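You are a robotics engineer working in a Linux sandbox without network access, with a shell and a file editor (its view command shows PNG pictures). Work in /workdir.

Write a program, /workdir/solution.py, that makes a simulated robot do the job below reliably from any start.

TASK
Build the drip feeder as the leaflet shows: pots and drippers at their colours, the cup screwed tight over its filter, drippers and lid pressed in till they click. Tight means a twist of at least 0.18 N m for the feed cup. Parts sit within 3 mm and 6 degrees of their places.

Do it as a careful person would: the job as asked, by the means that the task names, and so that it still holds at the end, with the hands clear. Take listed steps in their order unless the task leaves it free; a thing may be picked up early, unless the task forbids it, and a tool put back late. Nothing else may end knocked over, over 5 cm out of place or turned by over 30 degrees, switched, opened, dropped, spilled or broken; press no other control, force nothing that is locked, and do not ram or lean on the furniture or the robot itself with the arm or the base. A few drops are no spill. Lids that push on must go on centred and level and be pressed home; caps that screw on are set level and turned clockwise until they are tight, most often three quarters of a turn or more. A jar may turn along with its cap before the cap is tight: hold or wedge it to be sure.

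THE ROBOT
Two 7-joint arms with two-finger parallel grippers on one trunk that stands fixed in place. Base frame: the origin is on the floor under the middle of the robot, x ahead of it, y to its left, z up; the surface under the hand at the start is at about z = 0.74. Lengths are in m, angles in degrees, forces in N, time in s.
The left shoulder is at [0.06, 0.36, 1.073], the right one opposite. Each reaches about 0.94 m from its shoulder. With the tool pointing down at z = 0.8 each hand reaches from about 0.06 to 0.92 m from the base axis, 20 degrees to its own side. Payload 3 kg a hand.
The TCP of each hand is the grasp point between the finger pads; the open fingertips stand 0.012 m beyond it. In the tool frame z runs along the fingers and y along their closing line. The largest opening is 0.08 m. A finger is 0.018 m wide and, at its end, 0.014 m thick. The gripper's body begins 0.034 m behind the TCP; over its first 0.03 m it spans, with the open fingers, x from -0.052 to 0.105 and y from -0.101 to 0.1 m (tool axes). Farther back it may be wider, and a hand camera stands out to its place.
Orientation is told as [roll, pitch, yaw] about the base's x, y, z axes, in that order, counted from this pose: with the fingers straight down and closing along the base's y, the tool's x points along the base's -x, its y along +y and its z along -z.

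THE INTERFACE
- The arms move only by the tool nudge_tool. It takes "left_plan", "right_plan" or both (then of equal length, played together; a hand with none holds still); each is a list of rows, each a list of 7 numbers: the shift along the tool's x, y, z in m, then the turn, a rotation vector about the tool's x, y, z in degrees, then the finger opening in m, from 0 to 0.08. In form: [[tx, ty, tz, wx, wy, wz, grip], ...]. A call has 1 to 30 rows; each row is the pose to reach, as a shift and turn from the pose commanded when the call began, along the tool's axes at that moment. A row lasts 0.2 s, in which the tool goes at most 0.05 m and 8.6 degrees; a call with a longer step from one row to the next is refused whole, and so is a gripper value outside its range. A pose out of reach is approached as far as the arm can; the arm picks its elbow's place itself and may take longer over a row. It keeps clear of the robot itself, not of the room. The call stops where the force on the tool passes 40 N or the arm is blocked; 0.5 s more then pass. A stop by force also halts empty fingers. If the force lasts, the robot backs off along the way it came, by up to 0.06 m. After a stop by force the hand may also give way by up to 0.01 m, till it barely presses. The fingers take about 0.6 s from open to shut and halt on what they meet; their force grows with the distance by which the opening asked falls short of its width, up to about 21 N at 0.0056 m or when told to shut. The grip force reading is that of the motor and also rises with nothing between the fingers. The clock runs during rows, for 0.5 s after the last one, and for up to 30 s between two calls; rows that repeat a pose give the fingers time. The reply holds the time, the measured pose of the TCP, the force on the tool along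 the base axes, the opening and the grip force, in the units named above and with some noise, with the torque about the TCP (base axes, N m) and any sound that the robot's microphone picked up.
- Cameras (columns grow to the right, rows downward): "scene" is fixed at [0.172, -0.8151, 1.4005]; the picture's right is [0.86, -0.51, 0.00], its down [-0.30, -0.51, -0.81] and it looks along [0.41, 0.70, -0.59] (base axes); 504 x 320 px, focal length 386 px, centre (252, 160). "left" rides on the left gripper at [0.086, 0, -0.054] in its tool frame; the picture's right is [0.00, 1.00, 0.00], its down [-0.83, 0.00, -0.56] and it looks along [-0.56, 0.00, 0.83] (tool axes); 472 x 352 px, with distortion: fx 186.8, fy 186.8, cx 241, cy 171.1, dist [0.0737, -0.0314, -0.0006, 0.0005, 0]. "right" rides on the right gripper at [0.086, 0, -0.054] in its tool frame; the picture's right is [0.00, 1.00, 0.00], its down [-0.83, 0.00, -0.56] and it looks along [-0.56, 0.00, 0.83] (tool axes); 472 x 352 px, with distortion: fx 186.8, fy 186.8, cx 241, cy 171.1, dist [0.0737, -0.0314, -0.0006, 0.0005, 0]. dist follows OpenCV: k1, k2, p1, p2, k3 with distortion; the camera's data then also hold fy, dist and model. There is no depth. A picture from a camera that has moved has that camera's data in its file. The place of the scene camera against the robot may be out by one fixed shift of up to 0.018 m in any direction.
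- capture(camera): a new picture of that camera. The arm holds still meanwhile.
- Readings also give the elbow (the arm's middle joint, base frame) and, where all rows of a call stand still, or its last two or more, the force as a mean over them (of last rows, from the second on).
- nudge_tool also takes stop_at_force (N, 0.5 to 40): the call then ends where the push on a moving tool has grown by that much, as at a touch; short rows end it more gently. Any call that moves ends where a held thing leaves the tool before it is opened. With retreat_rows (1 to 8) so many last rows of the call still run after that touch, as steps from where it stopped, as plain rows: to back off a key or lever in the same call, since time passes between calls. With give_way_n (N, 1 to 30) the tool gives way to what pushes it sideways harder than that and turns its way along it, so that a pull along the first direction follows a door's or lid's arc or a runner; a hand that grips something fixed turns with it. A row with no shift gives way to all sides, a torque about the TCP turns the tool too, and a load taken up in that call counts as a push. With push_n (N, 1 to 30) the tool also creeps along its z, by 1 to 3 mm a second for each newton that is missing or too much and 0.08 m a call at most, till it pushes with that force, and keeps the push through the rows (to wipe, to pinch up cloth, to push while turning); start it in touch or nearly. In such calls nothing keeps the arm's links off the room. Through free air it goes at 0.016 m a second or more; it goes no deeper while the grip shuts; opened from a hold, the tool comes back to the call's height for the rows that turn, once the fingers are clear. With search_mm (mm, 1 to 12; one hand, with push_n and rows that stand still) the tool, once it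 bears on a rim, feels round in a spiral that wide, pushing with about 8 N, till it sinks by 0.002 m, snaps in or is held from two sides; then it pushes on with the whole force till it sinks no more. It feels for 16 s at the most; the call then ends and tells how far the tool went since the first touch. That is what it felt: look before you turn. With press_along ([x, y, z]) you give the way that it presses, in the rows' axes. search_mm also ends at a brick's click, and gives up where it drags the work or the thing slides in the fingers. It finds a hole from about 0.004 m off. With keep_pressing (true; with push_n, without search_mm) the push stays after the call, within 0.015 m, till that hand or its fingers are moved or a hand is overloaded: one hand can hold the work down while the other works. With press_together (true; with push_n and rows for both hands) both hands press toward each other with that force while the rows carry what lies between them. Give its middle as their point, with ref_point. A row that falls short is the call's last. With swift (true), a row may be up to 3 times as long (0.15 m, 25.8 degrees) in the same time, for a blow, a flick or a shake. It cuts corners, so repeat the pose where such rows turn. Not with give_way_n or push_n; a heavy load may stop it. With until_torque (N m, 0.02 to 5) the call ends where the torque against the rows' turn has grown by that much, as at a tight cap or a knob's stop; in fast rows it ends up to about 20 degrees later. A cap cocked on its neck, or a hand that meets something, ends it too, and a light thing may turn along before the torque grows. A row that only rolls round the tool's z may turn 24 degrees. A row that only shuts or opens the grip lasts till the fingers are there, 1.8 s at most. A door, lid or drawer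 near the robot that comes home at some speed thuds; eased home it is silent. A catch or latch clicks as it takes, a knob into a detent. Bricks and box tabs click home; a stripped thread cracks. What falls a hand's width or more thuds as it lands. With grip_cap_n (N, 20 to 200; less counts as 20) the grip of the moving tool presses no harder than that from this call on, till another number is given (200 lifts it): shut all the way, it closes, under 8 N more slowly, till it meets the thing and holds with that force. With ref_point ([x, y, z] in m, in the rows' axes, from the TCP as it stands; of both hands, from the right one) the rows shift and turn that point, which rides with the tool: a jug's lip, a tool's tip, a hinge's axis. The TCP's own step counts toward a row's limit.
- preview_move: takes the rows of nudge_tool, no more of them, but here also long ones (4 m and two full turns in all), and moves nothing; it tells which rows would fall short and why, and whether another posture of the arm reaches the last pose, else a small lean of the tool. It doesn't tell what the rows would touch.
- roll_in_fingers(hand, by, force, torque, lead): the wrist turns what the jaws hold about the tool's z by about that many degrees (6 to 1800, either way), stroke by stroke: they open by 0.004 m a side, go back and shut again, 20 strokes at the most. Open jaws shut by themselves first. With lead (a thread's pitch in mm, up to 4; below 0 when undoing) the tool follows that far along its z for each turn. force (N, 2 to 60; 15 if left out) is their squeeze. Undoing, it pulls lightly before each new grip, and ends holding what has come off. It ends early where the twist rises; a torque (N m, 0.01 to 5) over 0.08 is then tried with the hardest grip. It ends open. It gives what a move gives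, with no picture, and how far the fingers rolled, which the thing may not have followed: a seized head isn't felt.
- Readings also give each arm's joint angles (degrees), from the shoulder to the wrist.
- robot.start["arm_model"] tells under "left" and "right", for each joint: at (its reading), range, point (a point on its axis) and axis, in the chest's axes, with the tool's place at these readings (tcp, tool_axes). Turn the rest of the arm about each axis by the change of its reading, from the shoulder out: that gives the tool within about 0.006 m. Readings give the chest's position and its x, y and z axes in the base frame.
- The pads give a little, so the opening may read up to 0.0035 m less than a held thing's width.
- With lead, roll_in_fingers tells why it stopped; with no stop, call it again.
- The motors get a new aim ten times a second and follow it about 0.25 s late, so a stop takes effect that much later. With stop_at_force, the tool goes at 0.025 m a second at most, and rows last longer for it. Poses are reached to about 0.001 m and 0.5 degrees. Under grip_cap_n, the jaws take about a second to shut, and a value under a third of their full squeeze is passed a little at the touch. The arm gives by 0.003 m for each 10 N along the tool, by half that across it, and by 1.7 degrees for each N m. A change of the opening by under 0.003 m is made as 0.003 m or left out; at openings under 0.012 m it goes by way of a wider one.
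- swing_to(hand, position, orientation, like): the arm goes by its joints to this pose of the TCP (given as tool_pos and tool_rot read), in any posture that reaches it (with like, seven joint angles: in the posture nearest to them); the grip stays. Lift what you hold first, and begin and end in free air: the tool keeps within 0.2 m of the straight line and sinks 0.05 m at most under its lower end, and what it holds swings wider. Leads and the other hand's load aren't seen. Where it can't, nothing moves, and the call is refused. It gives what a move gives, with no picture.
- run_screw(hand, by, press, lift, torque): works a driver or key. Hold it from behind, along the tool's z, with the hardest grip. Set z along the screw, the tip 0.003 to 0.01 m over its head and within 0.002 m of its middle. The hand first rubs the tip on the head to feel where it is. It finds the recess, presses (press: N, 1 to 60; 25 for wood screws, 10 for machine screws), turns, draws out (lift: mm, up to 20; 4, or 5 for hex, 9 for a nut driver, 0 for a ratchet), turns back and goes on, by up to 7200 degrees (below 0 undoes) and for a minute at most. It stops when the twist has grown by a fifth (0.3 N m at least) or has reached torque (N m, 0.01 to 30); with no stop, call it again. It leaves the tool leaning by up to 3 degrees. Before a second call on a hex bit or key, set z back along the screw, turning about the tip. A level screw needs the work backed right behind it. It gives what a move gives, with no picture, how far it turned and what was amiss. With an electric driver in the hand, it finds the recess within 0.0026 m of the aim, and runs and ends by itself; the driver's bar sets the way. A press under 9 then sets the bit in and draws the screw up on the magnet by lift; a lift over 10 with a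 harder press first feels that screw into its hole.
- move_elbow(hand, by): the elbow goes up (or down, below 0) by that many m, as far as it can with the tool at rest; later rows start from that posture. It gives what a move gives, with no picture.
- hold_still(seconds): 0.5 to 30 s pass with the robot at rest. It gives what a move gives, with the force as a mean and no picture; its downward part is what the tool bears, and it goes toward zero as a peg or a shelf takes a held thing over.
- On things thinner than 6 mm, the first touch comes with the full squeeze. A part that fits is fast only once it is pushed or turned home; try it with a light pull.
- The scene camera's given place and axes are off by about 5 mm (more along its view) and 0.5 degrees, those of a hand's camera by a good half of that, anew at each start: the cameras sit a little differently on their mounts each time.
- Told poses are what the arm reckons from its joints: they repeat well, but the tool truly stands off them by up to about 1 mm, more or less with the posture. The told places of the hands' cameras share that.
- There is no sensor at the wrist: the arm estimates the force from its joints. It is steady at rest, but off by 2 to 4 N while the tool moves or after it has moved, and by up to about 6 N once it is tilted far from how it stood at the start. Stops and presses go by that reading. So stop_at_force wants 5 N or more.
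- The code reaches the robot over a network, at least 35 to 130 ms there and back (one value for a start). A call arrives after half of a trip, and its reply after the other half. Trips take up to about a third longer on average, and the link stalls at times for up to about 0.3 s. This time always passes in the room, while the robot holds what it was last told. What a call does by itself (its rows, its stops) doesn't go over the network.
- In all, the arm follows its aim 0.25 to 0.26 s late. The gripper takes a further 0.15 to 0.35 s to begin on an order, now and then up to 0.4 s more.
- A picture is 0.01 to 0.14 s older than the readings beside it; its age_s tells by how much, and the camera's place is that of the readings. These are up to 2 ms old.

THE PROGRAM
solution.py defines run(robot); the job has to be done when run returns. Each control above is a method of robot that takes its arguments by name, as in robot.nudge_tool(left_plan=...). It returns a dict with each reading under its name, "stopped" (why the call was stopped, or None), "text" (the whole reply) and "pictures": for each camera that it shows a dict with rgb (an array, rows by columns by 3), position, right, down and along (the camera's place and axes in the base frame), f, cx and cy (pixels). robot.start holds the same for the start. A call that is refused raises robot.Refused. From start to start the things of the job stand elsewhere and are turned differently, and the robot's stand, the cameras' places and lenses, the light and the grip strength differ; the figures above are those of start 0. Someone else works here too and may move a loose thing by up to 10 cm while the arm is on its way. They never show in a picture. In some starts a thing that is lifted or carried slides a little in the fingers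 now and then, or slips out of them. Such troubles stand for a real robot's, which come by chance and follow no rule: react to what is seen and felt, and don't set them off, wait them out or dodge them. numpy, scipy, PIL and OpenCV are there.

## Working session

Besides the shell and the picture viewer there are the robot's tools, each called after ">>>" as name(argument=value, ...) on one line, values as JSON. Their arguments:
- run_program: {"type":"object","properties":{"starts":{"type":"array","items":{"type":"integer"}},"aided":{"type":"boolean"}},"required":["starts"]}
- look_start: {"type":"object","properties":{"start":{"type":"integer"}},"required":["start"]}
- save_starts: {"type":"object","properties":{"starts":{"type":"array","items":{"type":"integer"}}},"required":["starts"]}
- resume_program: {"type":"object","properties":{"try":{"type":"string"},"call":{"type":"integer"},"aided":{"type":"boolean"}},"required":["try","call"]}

Start 0 reads:
clock: 0.0
left_tool_pos: [0.4039, 0.0711, 1.101]
left_tool_rot: [0.0, -0.1, 0.2]
left_force: [0.0, 0.0, 0.0]
left_ft_torque: [0.0, 0.0, 0.0]
left_grip_width: 0.0799
left_finger_force: 0.0
left_joint angles: [32.5, -18.4, 7.0, 133.8, 2.4, 64.5, 38.3]
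left_elbow: [0.0361, 0.3642, 1.3992]
right_tool_pos: [0.5809, -0.3883, 1.0717]
right_tool_rot: [0.0, 0.0, 0.0]
right_force: [0.0, 0.0, 0.0]
right_ft_torque: [0.0, 0.0, 0.0]
right_grip_width: 0.0799
right_finger_force: 0.1
right_joint angles: [-3.8, -4.4, 0.6, 123.6, 0.0, 60.8, -3.2]
right_elbow: [0.1181, -0.3631, 1.394]
chest position: [0.0002, 0.0, 1.073]
chest axes: [[1.0, 0.0004, 0.0], [-0.0004, 1.0, 0.0], [0.0, 0.0, 1.0]]
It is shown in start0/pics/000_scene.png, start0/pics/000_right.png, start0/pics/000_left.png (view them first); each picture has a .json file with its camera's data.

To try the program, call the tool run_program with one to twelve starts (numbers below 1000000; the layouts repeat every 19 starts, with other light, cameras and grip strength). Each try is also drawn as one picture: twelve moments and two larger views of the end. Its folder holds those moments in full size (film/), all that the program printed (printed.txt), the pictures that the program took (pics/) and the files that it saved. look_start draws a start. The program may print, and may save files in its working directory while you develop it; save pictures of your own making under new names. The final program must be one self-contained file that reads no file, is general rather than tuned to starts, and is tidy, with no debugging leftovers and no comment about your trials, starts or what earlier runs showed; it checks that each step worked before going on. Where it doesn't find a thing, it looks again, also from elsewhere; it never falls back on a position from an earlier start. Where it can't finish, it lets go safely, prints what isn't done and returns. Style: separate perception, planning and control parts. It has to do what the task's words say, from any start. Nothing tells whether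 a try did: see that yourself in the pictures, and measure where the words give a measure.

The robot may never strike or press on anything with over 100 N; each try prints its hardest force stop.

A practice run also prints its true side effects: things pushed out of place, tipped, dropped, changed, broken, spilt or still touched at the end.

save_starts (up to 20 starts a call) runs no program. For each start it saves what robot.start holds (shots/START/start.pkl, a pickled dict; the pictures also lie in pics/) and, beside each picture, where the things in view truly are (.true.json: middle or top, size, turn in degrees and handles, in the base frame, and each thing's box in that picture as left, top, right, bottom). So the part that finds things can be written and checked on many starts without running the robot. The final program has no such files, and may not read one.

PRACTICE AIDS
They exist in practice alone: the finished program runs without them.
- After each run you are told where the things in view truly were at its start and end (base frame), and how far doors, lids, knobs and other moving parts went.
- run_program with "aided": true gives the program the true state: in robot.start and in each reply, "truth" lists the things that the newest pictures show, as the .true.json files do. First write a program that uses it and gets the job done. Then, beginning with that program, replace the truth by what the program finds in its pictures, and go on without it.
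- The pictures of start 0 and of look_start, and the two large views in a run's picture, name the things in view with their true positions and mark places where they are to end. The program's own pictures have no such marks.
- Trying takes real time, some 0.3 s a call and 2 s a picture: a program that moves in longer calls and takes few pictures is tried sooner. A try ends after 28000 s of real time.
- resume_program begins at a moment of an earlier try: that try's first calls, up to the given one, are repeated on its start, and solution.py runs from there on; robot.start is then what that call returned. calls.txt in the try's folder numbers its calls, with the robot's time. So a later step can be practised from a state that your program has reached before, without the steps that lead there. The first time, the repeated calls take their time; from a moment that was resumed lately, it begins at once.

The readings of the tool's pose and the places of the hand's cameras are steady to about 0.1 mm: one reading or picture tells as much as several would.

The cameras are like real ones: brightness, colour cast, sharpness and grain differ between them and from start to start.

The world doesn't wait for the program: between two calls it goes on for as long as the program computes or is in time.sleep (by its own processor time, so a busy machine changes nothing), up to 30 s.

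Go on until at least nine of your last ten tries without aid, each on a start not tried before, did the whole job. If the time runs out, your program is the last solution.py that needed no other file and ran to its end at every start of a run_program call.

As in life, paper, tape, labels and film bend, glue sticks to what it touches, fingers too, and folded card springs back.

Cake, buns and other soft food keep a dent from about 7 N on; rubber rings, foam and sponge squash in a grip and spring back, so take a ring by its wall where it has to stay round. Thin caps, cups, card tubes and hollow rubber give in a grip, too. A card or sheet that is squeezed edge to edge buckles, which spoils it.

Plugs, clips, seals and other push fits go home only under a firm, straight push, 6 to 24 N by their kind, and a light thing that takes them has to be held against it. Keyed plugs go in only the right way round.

```bash
cd /workdir; ls -laR . | head -50; cat start0/pics/*.json; nproc; free -g; python3 -c "import cv2, scipy, numpy; print(cv2.__version__, scipy.__version__, numpy.__version__)"; python3 --version
```

```text
.:
total 16
drwxr-xr-x  4 agent agent 4096 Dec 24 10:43 .
drwxr-xr-x 22 root  root  4096 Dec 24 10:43 ..
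drwxr-xr-x  2 agent agent 4096 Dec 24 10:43 pics
drwxr-xr-x  3 agent agent 4096 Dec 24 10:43 start0

./pics:
total 8
drwxr-xr-x 2 agent agent 4096 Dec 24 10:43 .
drwxr-xr-x 4 agent agent 4096 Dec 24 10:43 ..

./start0:
total 12
drwxr-xr-x 3 agent agent 4096 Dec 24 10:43 .
drwxr-xr-x 4 agent agent 4096 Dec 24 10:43 ..
drwxr-xr-x 2 agent agent 4096 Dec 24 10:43 pics

./start0/pics:
total 768
drwxr-xr-x 2 agent agent   4096 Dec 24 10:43 .
drwxr-xr-x 3 agent agent   4096 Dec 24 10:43 ..
-rw-r--r-- 1 agent agent    272 Jan  1  1970 000_left.json
-rw-r--r-- 1 agent agent 206580 Jan  1  1970 000_left.png
-rw-r--r-- 1 agent agent    273 Jan  1  1970 000_right.json
-rw-r--r-- 1 agent agent 253059 Jan  1  1970 000_right.png
-rw-r--r-- 1 agent agent    197 Jan  1  1970 000_scene.json
-rw-r--r-- 1 agent agent 302267 Jan  1  1970 000_scene.png
{"position": [0.3155, 0.0707, 1.1555], "right": [-0.0052, 1.0, 0.0005], "down": [0.8264, 0.004, 0.5631], "along": [0.563, 0.0033, -0.8265], "f": 186.8, "cx": 241.0, "cy": 171.1, "fy": 186.8, "dist": [0.0737, -0.0314, -0.0006, 0.0005, 0], "model": "radial", "age_s": 0.046}{"position": [0.4957, -0.3884, 1.1263], "right": [-0.0017, 1.0, 0.0004], "down": [0.8271, 0.0012, 0.562], "along": [0.562, 0.0013, -0.8271], "f": 186.8, "cx": 241.0, "cy": 171.1, "fy": 186.8, "dist": [0.0737, -0.0314, -0.0006, 0.0005, 0], "model": "radial", "age_s": 0.049}{"position": [0.172, -0.8151, 1.4005], "right": [0.8601, -0.5101, 0.0], "down": [-0.3001, -0.506, -0.8087], "along": [0.4125, 0.6955, -0.5883], "f": 385.6, "cx": 252.0, "cy": 160.0, "age_s": 0.052}2
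               total        used        free      shared  buff/cache   available
Mem:               3           0           3           0           0           3
Swap:              0           0           0
4.12.0 1.16.1 2.3.5
Python 3.13.15
```

View /workdir/start0/pics/000_scene.png

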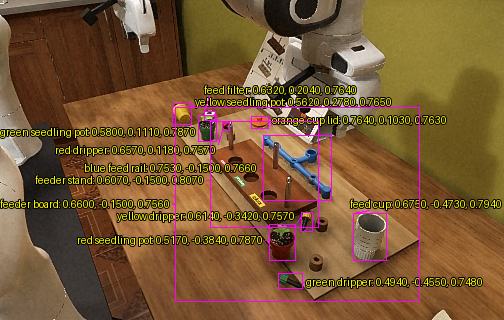

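View /workdir/start0/pics/000_right.png

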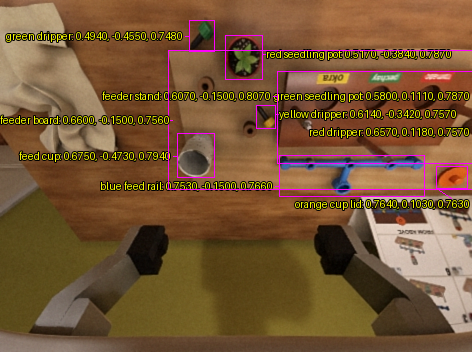

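View /workdir/start0/pics/000_left.png

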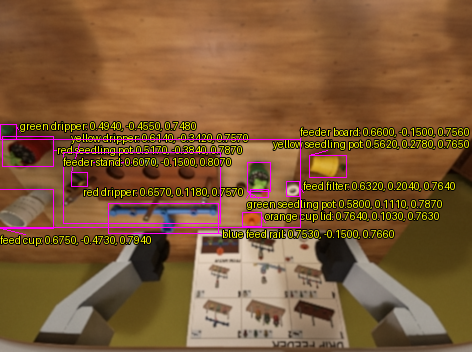

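>>> save_starts(starts=[0,1,2,3,4,5,6,7,8,9,10,11,12,13,14,15,16,17,18])

```text
shots/0: start.pkl, pics/000_scene.true.json, pics/000_right.true.json, pics/000_left.true.json
shots/1: start.pkl, pics/000_scene.true.json, pics/000_right.true.json, pics/000_left.true.json
shots/2: start.pkl, pics/000_scene.true.json, pics/000_right.true.json, pics/000_left.true.json
shots/3: start.pkl, pics/000_scene.true.json, pics/000_right.true.json, pics/000_left.true.json
shots/4: start.pkl, pics/000_scene.true.json, pics/000_right.true.json, pics/000_left.true.json
shots/5: start.pkl, pics/000_scene.true.json, pics/000_right.true.json, pics/000_left.true.json
shots/6: start.pkl, pics/000_scene.true.json, pics/000_right.true.json, pics/000_left.true.json
shots/7: start.pkl, pics/000_scene.true.json, pics/000_right.true.json, pics/000_left.true.json
shots/8: start.pkl, pics/000_scene.true.json, pics/000_right.true.json, pics/000_left.true.json
shots/9: start.pkl, pics/000_scene.true.json, pics/000_right.true.json, pics/000_left.true.json
shots/10: start.pkl, pics/000_scene.true.json, pics/000_right.true.json, pics/000_left.true.json
shots/11: start.pkl, pics/000_scene.true.json, pics/000_right.true.json, pics/000_left.true.json
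shots/12: start.pkl, pics/000_scene.true.json, pics/000_right.true.json, pics/000_left.true.json
shots/13: start.pkl, pics/000_scene.true.json, pics/000_right.true.json, pics/000_left.true.json
shots/14: start.pkl, pics/000_scene.true.json, pics/000_right.true.json, pics/000_left.true.json
shots/15: start.pkl, pics/000_scene.true.json, pics/000_right.true.json, pics/000_left.true.json
shots/16: start.pkl, pics/000_scene.true.json, pics/000_right.true.json, pics/000_left.true.json
shots/17: start.pkl, pics/000_scene.true.json, pics/000_right.true.json, pics/000_left.true.json
shots/18: start.pkl, pics/000_scene.true.json, pics/000_right.true.json, pics/000_left.true.json
```

```bash
cd /workdir; ls -R shots/0; cat shots/0/pics/000_scene.true.json; echo; python3 -c "
import pickle
d=pickle.load(open('shots/0/start.pkl','rb'))
for k,v in d.items():
    if k=='pictures':
        for c,p in v.items():
            print(c,{kk:(vv.shape if kk=='rgb' else vv) for kk,vv in p.items()})
    else: print(k,':',v)
"
```

```text
shots/0:
pics
start.pkl

shots/0/pics:
000_left.json
000_left.png
000_left.true.json
000_right.json
000_right.png
000_right.true.json
000_scene.json
000_scene.png
000_scene.true.json
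{"time_s": 0.0, "things": [{"name": "red seedling pot", "centre": [0.517, -0.384, 0.787], "size": [0.054, 0.054, 0.076], "yaw": 25.0, "tilt": 0, "foot_top_z": [0.749, 0.825], "box": [269, 224, 295, 260]}, {"name": "green seedling pot", "centre": [0.58, 0.111, 0.787], "size": [0.054, 0.054, 0.076], "yaw": -153.0, "tilt": 0, "foot_top_z": [0.749, 0.825], "box": [198, 115, 216, 141]}, {"name": "yellow seedling pot", "centre": [0.562, 0.278, 0.765], "size": [0.054, 0.054, 0.076], "yaw": -143.0, "tilt": 80, "foot_top_z": [0.728, 0.803], "box": [172, 103, 191, 124]}, {"name": "blue feed rail", "centre": [0.753, -0.15, 0.766], "size": [0.302, 0.088, 0.034], "yaw": -90.0, "tilt": 0, "foot_top_z": [0.749, 0.783], "box": [263, 135, 331, 200]}, {"name": "feed filter", "centre": [0.632, 0.204, 0.764], "size": [0.034, 0.034, 0.03], "yaw": -119.0, "tilt": 0, "foot_top_z": [0.749, 0.779], "box": [204, 111, 215, 120]}, {"name": "red dripper", "centre": [0.657, 0.118, 0.757], "size": [0.022, 0.022, 0.048], "yaw": -177.0, "tilt": 77, "foot_top_z": [0.739, 0.775], "box": [222, 122, 229, 130]}, {"name": "green dripper", "centre": [0.494, -0.455, 0.748], "size": [0.022, 0.022, 0.048], "yaw": -144.0, "tilt": 77, "foot_top_z": [0.73, 0.766], "box": [278, 273, 302, 288]}, {"name": "yellow dripper", "centre": [0.614, -0.342, 0.757], "size": [0.022, 0.022, 0.048], "yaw": 127.0, "tilt": 77, "foot_top_z": [0.739, 0.775], "box": [301, 212, 312, 231]}, {"name": "feed cup", "centre": [0.675, -0.473, 0.794], "size": [0.058, 0.058, 0.09], "yaw": 149.0, "tilt": 0, "foot_top_z": [0.749, 0.839], "box": [353, 213, 386, 260]}, {"name": "orange cup lid", "centre": [0.764, 0.103, 0.763], "size": [0.058, 0.058, 0.028], "yaw": 28.0, "tilt": 0, "foot_top_z": [0.749, 0.777], "box": [251, 116, 268, 128]}, {"name":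 "feeder stand", "centre": [0.607, -0.15, 0.807], "size": [0.32, 0.137, 0.116], "yaw": -90.0, "tilt": 0, "foot_top_z": [0.749, 0.865], "box": [210, 121, 318, 227]}, {"name": "feeder board", "centre": [0.66, -0.15, 0.756], "size": [0.72, 0.3, 0.033], "yaw": -90.0, "tilt": 0, "foot_top_z": [0.74, 0.773], "box": [175, 107, 419, 301]}]}
stopped : None
text : clock: 0.0
left_tool_pos: [0.4039, 0.0711, 1.101]
left_tool_rot: [0.0, -0.1, 0.2]
left_force: [0.0, 0.0, 0.0]
left_ft_torque: [0.0, 0.0, 0.0]
left_grip_width: 0.0799
left_finger_force: 0.0
left_joint angles: [32.5, -18.4, 7.0, 133.8, 2.4, 64.5, 38.3]
left_elbow: [0.0361, 0.3642, 1.3992]
right_tool_pos: [0.5809, -0.3883, 1.0717]
right_tool_rot: [0.0, 0.0, 0.0]
right_force: [0.0, 0.0, 0.0]
right_ft_torque: [0.0, 0.0, 0.0]
right_grip_width: 0.0799
right_finger_force: 0.1
right_joint angles: [-3.8, -4.4, 0.6, 123.6, 0.0, 60.8, -3.2]
right_elbow: [0.1181, -0.3631, 1.394]
chest position: [0.0002, 0.0, 1.073]
chest axes: [[1.0, 0.0004, 0.0], [-0.0004, 1.0, 0.0], [0.0, 0.0, 1.0]]
clock : 0.0
left_tool_pos : [0.4039, 0.0711, 1.101]
left_tool_rot : [0.0, -0.1, 0.2]
left_force : [0.0, 0.0, 0.0]
left_ft_torque : [0.0, 0.0, 0.0]
left_grip_width : 0.0799
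left_finger_force : 0.0
left_joint angles : [32.5, -18.4, 7.0, 133.8, 2.4, 64.5, 38.3]
left_elbow : [0.0361, 0.3642, 1.3992]
right_tool_pos : [0.5809, -0.3883, 1.0717]
right_tool_rot : [0.0, 0.0, 0.0]
right_force : [0.0, 0.0, 0.0]
right_ft_torque : [0.0, 0.0, 0.0]
right_grip_width : 0.0799
right_finger_force : 0.1
right_joint angles : [-3.8, -4.4, 0.6, 123.6, 0.0, 60.8, -3.2]
right_elbow : [0.1181, -0.3631, 1.394]
chest position : [0.0002, 0.0, 1.073]
chest axes : [[1.0, 0.0004, 0.0], [-0.0004, 1.0, 0.0], [0.0, 0.0, 1.0]]
scene {'position': array([ 0.172 , -0.8151,  1.4005]), 'right': array([ 0.8601, -0.5101,  0.    ]), 'down': array([-0.3001, -0.506 , -0.8087]), 'along': array([ 0.4125,  0.6955, -0.5883]), 'f': 385.6, 'cx': 252.0, 'cy': 160.0, 'age_s': 0.052, 'rgb': (320, 504, 3)}
right {'position': array([ 0.4957, -0.3884,  1.1263]), 'right': array([-1.7e-03,  1.0e+00,  4.0e-04]), 'down': array([0.8271, 0.0012, 0.562 ]), 'along': array([ 0.562 ,  0.0013, -0.8271]), 'f': 186.8, 'cx': 241.0, 'cy': 171.1, 'fy': 186.8, 'dist': array([ 0.0737, -0.0314, -0.0006,  0.0005,  0.    ]), 'model': 'radial', 'age_s': 0.049, 'rgb': (352, 472, 3)}
left {'position': array([0.3155, 0.0707, 1.1555]), 'right': array([-5.2e-03,  1.0e+00,  5.0e-04]), 'down': array([0.8264, 0.004 , 0.5631]), 'along': array([ 0.563 ,  0.0033, -0.8265]), 'f': 186.8, 'cx': 241.0, 'cy': 171.1, 'fy': 186.8, 'dist': array([ 0.0737, -0.0314, -0.0006,  0.0005,  0.    ]), 'model': 'radial', 'age_s': 0.046, 'rgb': (352, 472, 3)}
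arm_model : {'left': {'at': [32.52, -18.45, 6.97, 133.8, 2.38, 64.48, 38.33], 'range': [[-164.0, 164.0], [-99.0, 99.0], [-164.0, 164.0], [6.0, 174.0], [-164.0, 164.0], [-33.0, 179.0], [-209.0, 119.0]], 'point': [[0.06, 0.36, 0.0], [0.06, 0.36, 0.0], [-0.0243, 0.4138, 0.2998], [0.0358, 0.3636, 0.3257], [0.3344, 0.1251, 0.235], [0.3344, 0.1251, 0.235], [0.4038, 0.0708, 0.1281]], 'axis': [[0.0, 0.0, -1.0], [0.5376, 0.8432, 0.0], [0.2668, -0.1701, -0.9486], [0.6307, 0.7751, 0.0384], [-0.7106, 0.557, 0.4299], [0.6172, 0.7868, 0.0009], [-0.0014, -0.0001, 1.0]], 'slides': [False, False, False, False, False, False, False], 'tcp': [0.4039, 0.0708, 0.0281], 'tool_axes': [[-1.0, -0.0038, -0.0014], [-0.0038, 1.0, 0.0001], [0.0014, 0.0001, -1.0]]}, 'right': {'at': [-3.76, -4.38, 0.62, 123.62, 0.05, 60.76, -3.18], 'range': [[-164.0, 164.0], [-99.0, 99.0], [-164.0, 164.0], [6.0, 174.0], [-164.0, 164.0], [-33.0, 179.0], [-209.0, 119.0]], 'point': [[0.06, -0.36, 0.0], [0.06, -0.36, 0.0], [0.0359, -0.3584, 0.3151], [0.1181, -0.3629, 0.3214], [0.4929, -0.3836, 0.2058], [0.4929, -0.3836, 0.2058], [0.5807, -0.3884, 0.0988]], 'axis': [[0.0, 0.0, 1.0], [0.0656, 0.9978, 0.0], [-0.0762, 0.005, 0.9971], [0.0548, 0.9985, -0.0008], [0.8712, -0.0482, -0.4885], [0.0552, 0.9985, -0.0001], [0.0, -0.0001, -1.0]], 'slides': [False, False, False, False, False, False, False], 'tcp': [0.5807, -0.3884, -0.0012], 'tool_axes': [[-1.0, -0.0003, 0.0], [-0.0003, 1.0, -0.0001], [0.0, -0.0001, -1.0]]}}
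```

```bash
cd /workdir; mkdir -p dev view; cat > dev/dump.py <<'E'
import json,pickle,sys
for s in range(19):
    T={}
    for c in ['scene','left','right']:
        for t in json.load(open(f'shots/{s}/pics/000_{c}.true.json'))['things']:
            T.setdefault(t['name'],dict(t,cams=''));T[t['name']]['cams']+=c[0]
    d=pickle.load(open(f'shots/{s}/start.pkl','rb'))
    print('---',s,d['left_tool_pos'],d['right_tool_pos'],d['chest position'],d['pictures']['scene']['position'],d['pictures']['scene']['f'],d['pictures']['left']['f'],d['pictures']['left']['rgb'].shape)
    for n in sorted(T,key=lambda n:n.split()[-1]):
        t=T[n]; print('  ',n,t['centre'],t['size'],t['yaw'],t['tilt'],t['cams'])
E
python3 dev/dump.py
```

```text
--- 0 [0.4039, 0.0711, 1.101] [0.5809, -0.3883, 1.0717] [0.0002, 0.0, 1.073] [ 0.172  -0.8151  1.4005] 385.6 186.8 (352, 472, 3)
   feeder board [0.66, -0.15, 0.756] [0.72, 0.3, 0.033] -90.0 0 slr
   feed cup [0.675, -0.473, 0.794] [0.058, 0.058, 0.09] 149.0 0 slr
   red dripper [0.657, 0.118, 0.757] [0.022, 0.022, 0.048] -177.0 77 slr
   green dripper [0.494, -0.455, 0.748] [0.022, 0.022, 0.048] -144.0 77 slr
   yellow dripper [0.614, -0.342, 0.757] [0.022, 0.022, 0.048] 127.0 77 slr
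   feed filter [0.632, 0.204, 0.764] [0.034, 0.034, 0.03] -119.0 0 slr
   orange cup lid [0.764, 0.103, 0.763] [0.058, 0.058, 0.028] 28.0 0 slr
   red seedling pot [0.517, -0.384, 0.787] [0.054, 0.054, 0.076] 25.0 0 slr
   green seedling pot [0.58, 0.111, 0.787] [0.054, 0.054, 0.076] -153.0 0 slr
   yellow seedling pot [0.562, 0.278, 0.765] [0.054, 0.054, 0.076] -143.0 80 slr
   blue feed rail [0.753, -0.15, 0.766] [0.302, 0.088, 0.034] -90.0 0 slr
   feeder stand [0.607, -0.15, 0.807] [0.32, 0.137, 0.116] -90.0 0 slr
--- 1 [0.5133, 0.1083, 1.047] [0.5317, -0.4245, 1.0843] [0.0, 0.0, 1.073] [0.1525 0.5596 1.516 ] 439.6 186.8 (352, 472, 3)
   feeder board [0.66, -0.1, 0.756] [0.72, 0.3, 0.033] -90.0 0 slr
   feed cup [0.617, -0.451, 0.794] [0.058, 0.058, 0.09] -61.0 0 slr
   red dripper [0.686, 0.181, 0.757] [0.022, 0.022, 0.048] 3.0 77 slr
   green dripper [0.471, -0.414, 0.748] [0.022, 0.022, 0.048] 176.0 77 slr
   yellow dripper [0.677, -0.339, 0.757] [0.022, 0.022, 0.048] 80.0 77 slr
   feed filter [0.624, 0.242, 0.764] [0.034, 0.034, 0.03] -36.0 0 slr
   orange cup lid [0.741, 0.149, 0.763] [0.058, 0.058, 0.028] -91.0 0 slrTraceback (most recent call last):
  File "/workdir/dev/dump.py", line 10, in <module>
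    t=T[n]; print('  ',n,t['centre'],t['size'],t['yaw'],t['tilt'],t['cams'])
                                     ~^^^^^^^^
KeyError: 'size'
```

```bash
cd /workdir; python3 -c "
import cv2,numpy as np
for c in ['scene','left','right']:
    im=cv2.imread(f'shots/0/pics/000_{c}.png')
    cv2.imwrite(f'view/s0_{c}.png',cv2.resize(im,None,fx=3,fy=3,interpolation=cv2.INTER_CUBIC))
"
```

```text
(no output)
```

```bash
cd /workdir; cat > dev/dump.py <<'E'
import json,pickle,sys
for s in range(19):
    T={}
    for c in ['scene','left','right']:
        for t in json.load(open(f'shots/{s}/pics/000_{c}.true.json'))['things']:
            if t['name'] not in T or 'size' not in T[t['name']]:
                T[t['name']]=dict(t,cams=T.get(t['name'],{}).get('cams',''))
            T[t['name']]['cams']+=c[0]
    d=pickle.load(open(f'shots/{s}/start.pkl','rb'))
    print('---',s,d['left_tool_pos'],d['right_tool_pos'],d['chest position'],d['pictures']['scene']['position'],d['pictures']['scene']['f'],d['pictures']['left']['f'],d['pictures']['left']['rgb'].shape)
    for n in sorted(T,key=lambda n:n.split()[-1]):
        t=T[n]
        if 'size' in t: print('  ',n,t['centre'],t['size'] if s==0 or 'feeder' in n else '',t['yaw'],t['tilt'],t['cams'])
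        else: print('  ',t)
E
python3 dev/dump.py
```

```text
--- 0 [0.4039, 0.0711, 1.101] [0.5809, -0.3883, 1.0717] [0.0002, 0.0, 1.073] [ 0.172  -0.8151  1.4005] 385.6 186.8 (352, 472, 3)
   feeder board [0.66, -0.15, 0.756] [0.72, 0.3, 0.033] -90.0 0 slr
   feed cup [0.675, -0.473, 0.794] [0.058, 0.058, 0.09] 149.0 0 slr
   red dripper [0.657, 0.118, 0.757] [0.022, 0.022, 0.048] -177.0 77 slr
   green dripper [0.494, -0.455, 0.748] [0.022, 0.022, 0.048] -144.0 77 slr
   yellow dripper [0.614, -0.342, 0.757] [0.022, 0.022, 0.048] 127.0 77 slr
   feed filter [0.632, 0.204, 0.764] [0.034, 0.034, 0.03] -119.0 0 slr
   orange cup lid [0.764, 0.103, 0.763] [0.058, 0.058, 0.028] 28.0 0 slr
   red seedling pot [0.517, -0.384, 0.787] [0.054, 0.054, 0.076] 25.0 0 slr
   green seedling pot [0.58, 0.111, 0.787] [0.054, 0.054, 0.076] -153.0 0 slr
   yellow seedling pot [0.562, 0.278, 0.765] [0.054, 0.054, 0.076] -143.0 80 slr
   blue feed rail [0.753, -0.15, 0.766] [0.302, 0.088, 0.034] -90.0 0 slr
   feeder stand [0.607, -0.15, 0.807] [0.32, 0.137, 0.116] -90.0 0 slr
--- 1 [0.5133, 0.1083, 1.047] [0.5317, -0.4245, 1.0843] [0.0, 0.0, 1.073] [0.1525 0.5596 1.516 ] 439.6 186.8 (352, 472, 3)
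   feeder board [0.66, -0.1, 0.756] [0.72, 0.3, 0.033] -90.0 0 slr
   feed cup [0.617, -0.451, 0.794]  -61.0 0 slr
   red dripper [0.686, 0.181, 0.757]  3.0 77 slr
   green dripper [0.471, -0.414, 0.748]  176.0 77 slr
   yellow dripper [0.677, -0.339, 0.757]  80.0 77 slr
   feed filter [0.624, 0.242, 0.764]  -36.0 0 slr
   orange cup lid [0.741, 0.149, 0.763]  -91.0 0 slr
   {'name': 'muslin', 'centre': [0.597, -0.693, 0.757], 'corners': [[0.45, -0.622, 0.741], [0.519, -0.794, 0.741], [0.624, -0.835, 0.761], [0.693, -0.607, 0.766]], 'top_z': 0.796, 'own_corners': [[0.703, -0.629, 0.741], [0.662, -0.735, 0.741], [0.624, -0.835, 0.761], [0.45, -0.622, 0.741]], 'lies_open': 0.38, 'box': [36, 36, 165, 175], 'cams': 'slr'}
   red seedling pot [0.531, -0.328, 0.787]  -34.0 0 slr
   green seedling pot [0.56, 0.12, 0.787]  -90.0 0 slr
   yellow seedling pot [0.528, 0.244, 0.787]  144.0 0 slr
   blue feed rail [0.753, -0.1, 0.766]  -90.0 0 slr
   feeder stand [0.607, -0.1, 0.807] [0.32, 0.137, 0.116] -90.0 0 slr
--- 2 [0.5869, 0.2434, 1.0952] [0.5529, -0.2241, 1.0365] [-0.0001, -0.0001, 1.0731] [0.1696 0.6197 1.4809] 439.6 186.8 (352, 472, 3)
   feeder board [0.76, 0.0, 0.756] [0.72, 0.3, 0.033] -90.0 0 slr
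   feed cup [0.768, -0.307, 0.794]  59.0 0 slr
   red dripper [0.762, 0.237, 0.757]  13.0 77 slr
   green dripper [0.593, -0.317, 0.748]  -141.0 77 slr
   yellow dripper [0.706, -0.205, 0.757]  115.0 77 slr
   feed filter [0.776, 0.306, 0.764]  38.0 0 slr
   orange cup lid [0.863, 0.215, 0.763]  150.0 0 slr
   red seedling pot [0.543, -0.245, 0.766]  -116.0 80 slr
   green seedling pot [0.66, 0.22, 0.787]  -90.0 0 slr
   yellow seedling pot [0.549, 0.327, 0.765]  88.0 80 slr
   blue feed rail [0.853, 0.0, 0.766]  -90.0 0 slr
   feeder stand [0.706, 0.0, 0.807] [0.32, 0.137, 0.116] -90.0 0 slr
--- 3 [0.4123, 0.5886, 0.9964] [0.5972, -0.3512, 1.0351] [-0.0001, 0.0, 1.0729] [0.4934 0.0369 1.9451] 413.0 186.8 (352, 472, 3)
   feeder board [0.81, -0.1, 0.756] [0.72, 0.3, 0.033] -90.0 0 slr
   feed cup [0.806, -0.442, 0.794]  81.0 0 slr
   red dripper [0.792, 0.181, 0.757]  170.0 77 slr
   green dripper [0.599, -0.351, 0.748]  -173.0 77 slr
   yellow dripper [0.814, -0.303, 0.757]  38.0 77 slr
   feed filter [0.784, 0.248, 0.764]  -111.0 0 slr
   orange cup lid [0.864, 0.157, 0.763]  -54.0 0 slr
   red seedling pot [0.71, -0.32, 0.787]  -90.0 0 slr
   green seedling pot [0.638, 0.097, 0.778]  16.0 0 slr
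   yellow seedling pot [0.671, 0.201, 0.787]  -69.0 0 slr
   blue feed rail [0.913, -0.303, 0.766]  -94.0 0 slr
   feeder stand [0.756, -0.1, 0.807] [0.32, 0.137, 0.116] -90.0 0 slr
--- 4 [0.6728, 0.1426, 1.0147] [0.5982, -0.3492, 1.0825] [0.0001, -0.0, 1.0731] [ 0.0812 -0.6144  1.4635] 439.6 186.8 (352, 472, 3)
   feeder board [0.81, -0.1, 0.756] [0.72, 0.3, 0.033] -90.0 0 slr
   feed cup [0.791, -0.411, 0.794]  -105.0 0 slr
   red dripper [0.814, 0.12, 0.757]  12.0 77 slr
   green dripper [0.71, -0.429, 0.757]  88.0 77 slr
   yellow dripper [0.808, -0.336, 0.757]  135.0 77 slr
   feed filter [0.822, 0.286, 0.755]  17.0 75 slr
   feeder leaflet [1.072, 0.16, 0.873] [0.42, 0.193, 0.265] -90.0 0 slr
   orange cup lid [0.872, 0.178, 0.763]  -96.0 0 slr
   red seedling pot [0.527, -0.23, 0.778]  -111.0 0 slr
   green seedling pot [0.593, 0.186, 0.778]  86.0 0 slr
   yellow seedling pot [0.721, 0.327, 0.778]  -89.0 0 slr
   blue feed rail [0.903, -0.1, 0.766]  -90.0 0 slr
   feeder stand [0.757, -0.1, 0.807] [0.32, 0.137, 0.116] -90.0 0 slr
--- 5 [0.41, 0.5912, 1.017] [0.5454, -0.4046, 1.069] [0.0, -0.0, 1.073] [0.4276 0.7777 1.6266] 439.6 186.8 (352, 472, 3)
   feed cup [0.783, -0.451, 0.785]  -29.0 0 slr
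   red dripper [0.807, 0.169, 0.757]  116.0 77 slr
   green dripper [0.654, -0.434, 0.748]  114.0 77 slr
   yellow dripper [0.74, -0.27, 0.773]  -90.0 0 slr
   feed filter [0.809, 0.231, 0.764]  12.0 0 slr
   orange cup lid [0.848, 0.07, 0.763]  -161.0 0 slr
   {'name': 'muslin', 'centre': [0.697, -0.643, 0.757], 'corners': [[0.55, -0.572, 0.741], [0.619, -0.744, 0.741], [0.724, -0.785, 0.761], [0.793, -0.557, 0.766]], 'top_z': 0.796, 'own_corners': [[0.803, -0.579, 0.741], [0.762, -0.685, 0.741], [0.724, -0.785, 0.761], [0.55, -0.572, 0.741]], 'lies_open': 0.38, 'box': [74, 99, 185, 208], 'cams': 'slr'}
   red seedling pot [0.664, -0.295, 0.787]  171.0 0 slr
   green seedling pot [0.66, 0.17, 0.787]  -90.0 0 slr
   yellow seedling pot [0.681, 0.266, 0.787]  174.0 0 slr
   blue feed rail [0.853, -0.212, 0.766]  -91.0 0 slr
--- 6 [0.5121, 0.2654, 1.0564] [0.4972, -0.2102, 1.0367] [0.0003, -0.0001, 1.073] [ 0.401  -0.4221  1.6823] 318.6 186.8 (352, 472, 3)
   feed cup [0.783, -0.264, 0.794]  145.0 0 slr
   red dripper [0.775, 0.25, 0.757]  -73.0 77 slr
   green dripper [0.586, -0.279, 0.764]  -88.0 180 slr
   yellow dripper [0.717, -0.188, 0.757]  -107.0 77 slr
   feed filter [0.732, 0.408, 0.764]  -25.0 0 slr
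   orange cup lid [0.834, 0.318, 0.763]  -85.0 0 slr
   red seedling pot [0.613, -0.168, 0.787]  89.0 0 slr
   green seedling pot [0.615, 0.266, 0.787]  -113.0 0 slr
   yellow seedling pot [0.537, 0.401, 0.765]  87.0 80 slr
   blue feed rail [0.853, 0.05, 0.766]  -90.0 0 slr
   feeder stand [0.706, 0.05, 0.807] [0.32, 0.137, 0.116] -90.0 0 slr
--- 7 [0.5273, 0.1736, 1.0505] [0.5344, -0.1977, 1.0886] [-0.0, 0.0001, 1.073] [0.4498 0.1326 1.853 ] 343.9 186.8 (352, 472, 3)
   feeder board [0.76, 0.0, 0.756] [0.72, 0.3, 0.033] -90.0 0 slr
   feed cup [0.778, -0.296, 0.794]  134.0 0 slr
   red dripper [0.733, 0.19, 0.757]  -112.0 77 slr
   green dripper [0.569, -0.336, 0.748]  113.0 77 slr
   yellow dripper [0.73, -0.189, 0.757]  -108.0 77 slr
   feed filter [0.73, 0.338, 0.764]  -85.0 0 slr
   orange cup lid [0.844, 0.283, 0.763]  97.0 0 slr
   red seedling pot [0.638, -0.224, 0.787]  -76.0 0 slr
   green seedling pot [0.66, 0.22, 0.787]  -90.0 0 slr
   yellow seedling pot [0.556, 0.349, 0.778]  35.0 0 slr
   blue feed rail [0.853, 0.0, 0.766]  -90.0 0 slr
   feeder stand [0.706, 0.0, 0.807] [0.32, 0.137, 0.116] -90.0 0 slr
--- 8 [0.4056, 0.0625, 1.101] [0.4719, -0.3872, 1.0027] [0.0, -0.0, 1.0731] [0.3266 0.4951 1.6454] 350.9 186.8 (352, 472, 3)
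   feeder board [0.66, -0.1, 0.756] [0.72, 0.3, 0.033] -90.0 0 slr
   feed cup [0.672, -0.417, 0.794]  79.0 0 slr
   red dripper [0.64, 0.12, 0.773]  -90.0 0 slr
   green dripper [0.573, -0.381, 0.757]  44.0 77 slr
   yellow dripper [0.682, -0.304, 0.757]  51.0 77 slr
   feed filter [0.64, 0.2, 0.764]  -90.0 0 slr
   orange cup lid [0.708, 0.153, 0.763]  109.0 0 slr
   {'name': 'muslin', 'centre': [0.596, -0.694, 0.757], 'corners': [[0.449, -0.622, 0.741], [0.519, -0.794, 0.741], [0.623, -0.835, 0.761], [0.692, -0.608, 0.766]], 'top_z': 0.796, 'own_corners': [[0.703, -0.63, 0.741], [0.662, -0.735, 0.741], [0.623, -0.835, 0.761], [0.449, -0.622, 0.741]], 'lies_open': 0.38, 'box': [1, 88, 142, 221], 'cams': 'slr'}
   red seedling pot [0.598, -0.32, 0.787]  38.0 0 slr
   green seedling pot [0.525, 0.119, 0.787]  18.0 0 slr
   yellow seedling pot [0.488, 0.235, 0.778]  -22.0 0 slr
   blue feed rail [0.753, -0.1, 0.766]  -90.0 0 slr
   feeder stand [0.606, -0.1, 0.807] [0.32, 0.137, 0.116] -90.0 0 slr
--- 9 [0.4246, 0.5681, 1.0467] [0.5526, -0.3495, 1.0295] [0.0, 0.0, 1.0731] [ 0.0936 -0.29    2.2148] 439.6 186.8 (352, 472, 3)
   feeder board [0.66, -0.1, 0.756] [0.72, 0.3, 0.033] -90.0 0 slr
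   feed cup [0.644, -0.516, 0.785]  95.0 0 slr
   red dripper [0.63, 0.102, 0.757]  -120.0 77 slr
   green dripper [0.551, -0.463, 0.753]  43.0 97 slr
   yellow dripper [0.64, -0.32, 0.773]  -90.0 0 slr
   feed filter [0.645, 0.189, 0.764]  25.0 0 slr
   orange cup lid [0.727, 0.151, 0.763]  -117.0 0 slr
   {'name': 'muslin', 'centre': [0.597, -0.693, 0.757], 'corners': [[0.45, -0.622, 0.741], [0.519, -0.794, 0.741], [0.624, -0.835, 0.761], [0.693, -0.607, 0.766]], 'top_z': 0.796, 'own_corners': [[0.703, -0.629, 0.741], [0.662, -0.735, 0.741], [0.624, -0.835, 0.761], [0.45, -0.622, 0.741]], 'lies_open': 0.38, 'box': [-32, 19, 118, 182], 'cams': 'slr'}
   red seedling pot [0.413, -0.215, 0.778]  89.0 0 slr
   green seedling pot [0.56, 0.12, 0.787]  -90.0 0 slr
   yellow seedling pot [0.601, 0.295, 0.778]  65.0 0 slr
   blue feed rail [0.753, -0.1, 0.766]  -90.0 0 slr
   feeder stand [0.607, -0.1, 0.807] [0.32, 0.137, 0.116] -90.0 0 slr
--- 10 [0.4825, 0.0533, 1.0315] [0.5233, -0.3585, 1.0743] [-0.0, 0.0001, 1.0729] [0.4255 0.0848 1.8655] 383.8 186.8 (352, 472, 3)
   feeder board [0.71, -0.1, 0.756] [0.72, 0.3, 0.033] -90.0 0 slr
   feed cup [0.695, -0.4, 0.794]  -90.0 0 slr
   red dripper [0.69, 0.12, 0.773]  -90.0 0 slr
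   green dripper [0.515, -0.372, 0.748]  -59.0 77 slr
   yellow dripper [0.69, -0.32, 0.773]  -90.0 0 slr
   feed filter [0.729, 0.191, 0.764]  153.0 0 slr
   orange cup lid [0.795, 0.103, 0.763]  77.0 0 slr
   red seedling pot [0.6, -0.347, 0.787]  29.0 0 slr
   green seedling pot [0.493, 0.128, 0.778]  -45.0 0 slr
   yellow seedling pot [0.607, 0.228, 0.787]  170.0 0 slr
   blue feed rail [0.803, -0.1, 0.766]  -90.0 0 slr
   feeder stand [0.656, -0.1, 0.807] [0.32, 0.137, 0.116] -90.0 0 slr
--- 11 [0.4827, 0.0453, 1.018] [0.4911, -0.3557, 0.9962] [-0.0, 0.0, 1.0731] [0.1229 0.5482 1.4348] 439.6 186.8 (352, 472, 3)
   feeder board [0.66, -0.1, 0.756] [0.72, 0.3, 0.033] -90.0 0 slr
   feed cup [0.672, -0.493, 0.785]  -150.0 0 slr
   red dripper [0.622, 0.144, 0.757]  123.0 77 slr
   green dripper [0.459, -0.427, 0.748]  62.0 77 slr
   yellow dripper [0.629, -0.338, 0.77]  92.0 32 slr
   feed filter [0.628, 0.238, 0.764]  83.0 0 slr
   orange cup lid [0.704, 0.145, 0.763]  -172.0 0 slr
   {'name': 'muslin', 'centre': [0.597, -0.693, 0.757], 'corners': [[0.45, -0.622, 0.741], [0.519, -0.794, 0.741], [0.624, -0.835, 0.761], [0.693, -0.607, 0.766]], 'top_z': 0.796, 'own_corners': [[0.703, -0.629, 0.741], [0.662, -0.735, 0.741], [0.624, -0.835, 0.761], [0.45, -0.622, 0.741]], 'lies_open': 0.38, 'box': [-23, 75, 123, 217], 'cams': 'slr'}
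   red seedling pot [0.45, -0.344, 0.765]  -100.0 80 slr
   green seedling pot [0.56, 0.12, 0.787]  -90.0 0 slr
   yellow seedling pot [0.436, 0.218, 0.765]  -77.0 80 slr
   blue feed rail [0.791, -0.229, 0.766]  -112.0 0 slr
   feeder stand [0.607, -0.1, 0.807] [0.32, 0.137, 0.116] -90.0 0 slr
--- 12 [0.5459, 0.1517, 1.0182] [0.471, -0.3158, 1.056] [0.0001, 0.0, 1.0733] [0.0835 0.9744 2.1745] 439.6 186.8 (352, 472, 3)
   feeder board [0.71, -0.1, 0.756] [0.72, 0.3, 0.033] -90.0 0 slr
   feed cup [0.715, -0.519, 0.785]  174.0 0 slr
   red dripper [0.735, 0.108, 0.757]  169.0 77 slr
   green dripper [0.524, -0.378, 0.748]  47.0 77 slr
   yellow dripper [0.69, -0.32, 0.773]  -90.0 0 slr
   feed filter [0.673, 0.306, 0.755]  148.0 0 slr
   orange cup lid [0.805, 0.107, 0.763]  42.0 0 slr
   red seedling pot [0.61, -0.32, 0.787]  -90.0 0 slr
   green seedling pot [0.568, 0.122, 0.787]  -130.0 0 slr
   yellow seedling pot [0.61, 0.2, 0.787]  -90.0 0 slr
   blue feed rail [0.803, -0.1, 0.766]  -90.0 0 slr
   feeder stand [0.657, -0.1, 0.807] [0.32, 0.137, 0.116] -90.0 0 slr
--- 13 [0.5631, 0.2309, 1.0097] [0.5347, -0.3002, 1.0701] [0.0001, -0.0, 1.0731] [-0.0801  0.8054  2.2446] 439.6 186.8 (352, 472, 3)
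   feeder board [0.76, 0.0, 0.756] [0.72, 0.3, 0.033] -90.0 0 slr
   feed cup [0.783, -0.306, 0.794]  -26.0 0 slr
   red dripper [0.74, 0.22, 0.773]  -90.0 0 slr
   green dripper [0.659, -0.36, 0.754]  -25.0 98 slr
   yellow dripper [0.712, -0.238, 0.757]  -170.0 77 slr
   feed filter [0.762, 0.382, 0.755]  -14.0 76 slr
   orange cup lid [0.82, 0.23, 0.763]  -90.0 0 slr
   red seedling pot [0.549, -0.234, 0.765]  -83.0 80 slr
   green seedling pot [0.502, 0.246, 0.778]  -176.0 0 slr
   yellow seedling pot [0.679, 0.292, 0.787]  -177.0 0 slr
   blue feed rail [0.853, 0.0, 0.766]  -90.0 0 slr
   feeder stand [0.706, 0.0, 0.807] [0.32, 0.137, 0.116] -90.0 0 slr
--- 14 [0.4261, 0.5654, 1.0612] [0.5335, -0.3837, 1.0371] [-0.0001, -0.0, 1.0732] [0.4288 0.7678 1.6074] 439.6 186.8 (352, 472, 3)
   feeder board [0.71, -0.1, 0.756] [0.72, 0.3, 0.033] -90.0 0 slr
   feed cup [0.689, -0.564, 0.769]  -177.0 90 slr
   red dripper [0.691, 0.158, 0.757]  76.0 77 slr
   green dripper [0.529, -0.447, 0.748]  65.0 77 slr
   yellow dripper [0.68, -0.298, 0.77]  72.0 32 slr
   feed filter [0.714, 0.213, 0.764]  75.0 0 slr
   orange cup lid [0.807, 0.134, 0.763]  -62.0 0 slr
   {'name': 'muslin', 'centre': [0.646, -0.694, 0.757], 'corners': [[0.499, -0.622, 0.741], [0.569, -0.794, 0.741], [0.673, -0.835, 0.761], [0.742, -0.608, 0.766]], 'top_z': 0.796, 'own_corners': [[0.753, -0.63, 0.741], [0.712, -0.735, 0.741], [0.673, -0.835, 0.761], [0.499, -0.622, 0.741]], 'lies_open': 0.38, 'box': [14, 78, 145, 205], 'cams': 'slr'}
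   red seedling pot [0.575, -0.336, 0.787]  -91.0 0 slr
   green seedling pot [0.514, 0.113, 0.778]  -47.0 0 slr
   yellow seedling pot [0.633, 0.222, 0.787]  -41.0 0 slr
   blue feed rail [0.803, -0.1, 0.766]  -90.0 0 slr
   feeder stand [0.657, -0.1, 0.807] [0.32, 0.137, 0.116] -90.0 0 slr
--- 15 [0.5486, 0.1346, 1.0011] [0.5001, -0.3909, 1.0332] [-0.0, 0.0002, 1.0729] [0.5789 0.5053 1.6347] 373.1 186.8 (352, 472, 3)
   feed cup [0.81, -0.431, 0.794]  -37.0 0 slr
   red dripper [0.815, 0.111, 0.757]  -93.0 77 slr
   green dripper [0.608, -0.447, 0.748]  76.0 77 slr
   yellow dripper [0.824, -0.358, 0.757]  -155.0 77 slr
   feed filter [0.816, 0.171, 0.764]  -50.0 0 slr
   orange cup lid [0.912, 0.114, 0.763]  85.0 0 slr
   red seedling pot [0.638, -0.303, 0.778]  -46.0 0 slr
   green seedling pot [0.638, 0.074, 0.778]  -137.0 0 slr
   yellow seedling pot [0.593, 0.159, 0.765]  91.0 80 slr
   blue feed rail [0.903, -0.15, 0.766]  -90.0 0 slr
   feeder stand [0.757, -0.15, 0.807] [0.32, 0.137, 0.116] -90.0 0 slr
--- 16 [0.6624, 0.1661, 1.0523] [0.4124, -0.3202, 1.0448] [0.0002, -0.0001, 1.0732] [ 0.4651 -0.7388  1.5138] 350.0 186.8 (352, 472, 3)
   feeder board [0.76, -0.1, 0.756] [0.72, 0.3, 0.033] -90.0 0 slr
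   feed cup [0.774, -0.442, 0.794]  72.0 0 slr
   red dripper [0.74, 0.12, 0.773]  -90.0 0 slr
   green dripper [0.7, -0.386, 0.757]  -93.0 77 slr
   yellow dripper [0.76, -0.346, 0.757]  165.0 77 slr
   feed filter [0.763, 0.314, 0.755]  141.0 0 slr
   feeder leaflet [1.031, 0.104, 0.873] [0.42, 0.193, 0.265] -89.0 0 slr
   orange cup lid [0.824, 0.175, 0.763]  167.0 0 slr
   red seedling pot [0.561, -0.336, 0.778]  -35.0 0 slr
   green seedling pot [0.543, 0.112, 0.765]  129.0 80 slr
   yellow seedling pot [0.56, 0.262, 0.778]  109.0 0 slr
   blue feed rail [0.853, -0.1, 0.766]  -90.0 0 slr
   feeder stand [0.707, -0.1, 0.807] [0.32, 0.137, 0.116] -90.0 0 slr
--- 17 [0.6479, 0.0318, 1.0477] [0.4316, -0.4332, 1.0841] [-0.0001, 0.0002, 1.0729] [0.3647 0.5844 1.5898] 439.6 186.8 (352, 472, 3)
   feeder board [0.66, -0.15, 0.756] [0.72, 0.3, 0.033] -90.0 0 slr
   feed cup [0.667, -0.474, 0.794]  -118.0 0 slr
   red dripper [0.649, 0.096, 0.757]  -143.0 77 slr
   green dripper [0.468, -0.407, 0.748]  69.0 77 slr
   yellow dripper [0.666, -0.394, 0.757]  104.0 77 slr
   feed filter [0.644, 0.172, 0.764]  77.0 0 slr
   feeder leaflet [0.928, 0.123, 0.873] [0.42, 0.193, 0.265] -89.0 0 slr
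   orange cup lid [0.767, 0.155, 0.763]  1.0 0 slr
   red seedling pot [0.56, -0.37, 0.787]  -90.0 0 slr
   green seedling pot [0.514, 0.101, 0.787]  43.0 0 slr
   yellow seedling pot [0.373, 0.107, 0.778]  -2.0 0 slr
   blue feed rail [0.753, -0.15, 0.766]  -90.0 0 slr
   feeder stand [0.607, -0.15, 0.807] [0.32, 0.137, 0.116] -90.0 0 slr
--- 18 [0.4914, 0.3214, 1.0009] [0.604, -0.2479, 1.0971] [-0.0001, 0.0, 1.073] [-0.2237  0.9484  1.6514] 439.6 186.8 (352, 472, 3)
   feeder board [0.66, 0.05, 0.756] [0.72, 0.3, 0.033] -90.0 0 slr
   feed cup [0.645, -0.25, 0.794]  -90.0 0 slr
   red dripper [0.636, 0.358, 0.757]  -12.0 77 slr
   green dripper [0.577, -0.232, 0.757]  53.0 77 slr
   yellow dripper [0.675, -0.195, 0.757]  -177.0 77 slr
   feed filter [0.699, 0.395, 0.764]  -150.0 0 slr
   orange cup lid [0.72, 0.28, 0.763]  -90.0 0 slr
   red seedling pot [0.372, -0.046, 0.778]  -6.0 0 slr
   green seedling pot [0.58, 0.267, 0.787]  -36.0 0 slr
   yellow seedling pot [0.517, 0.37, 0.787]  35.0 0 slr
   blue feed rail [0.753, 0.05, 0.766]  -90.0 0 slr
   feeder stand [0.606, 0.05, 0.807] [0.32, 0.137, 0.116] -90.0 0 slr
```

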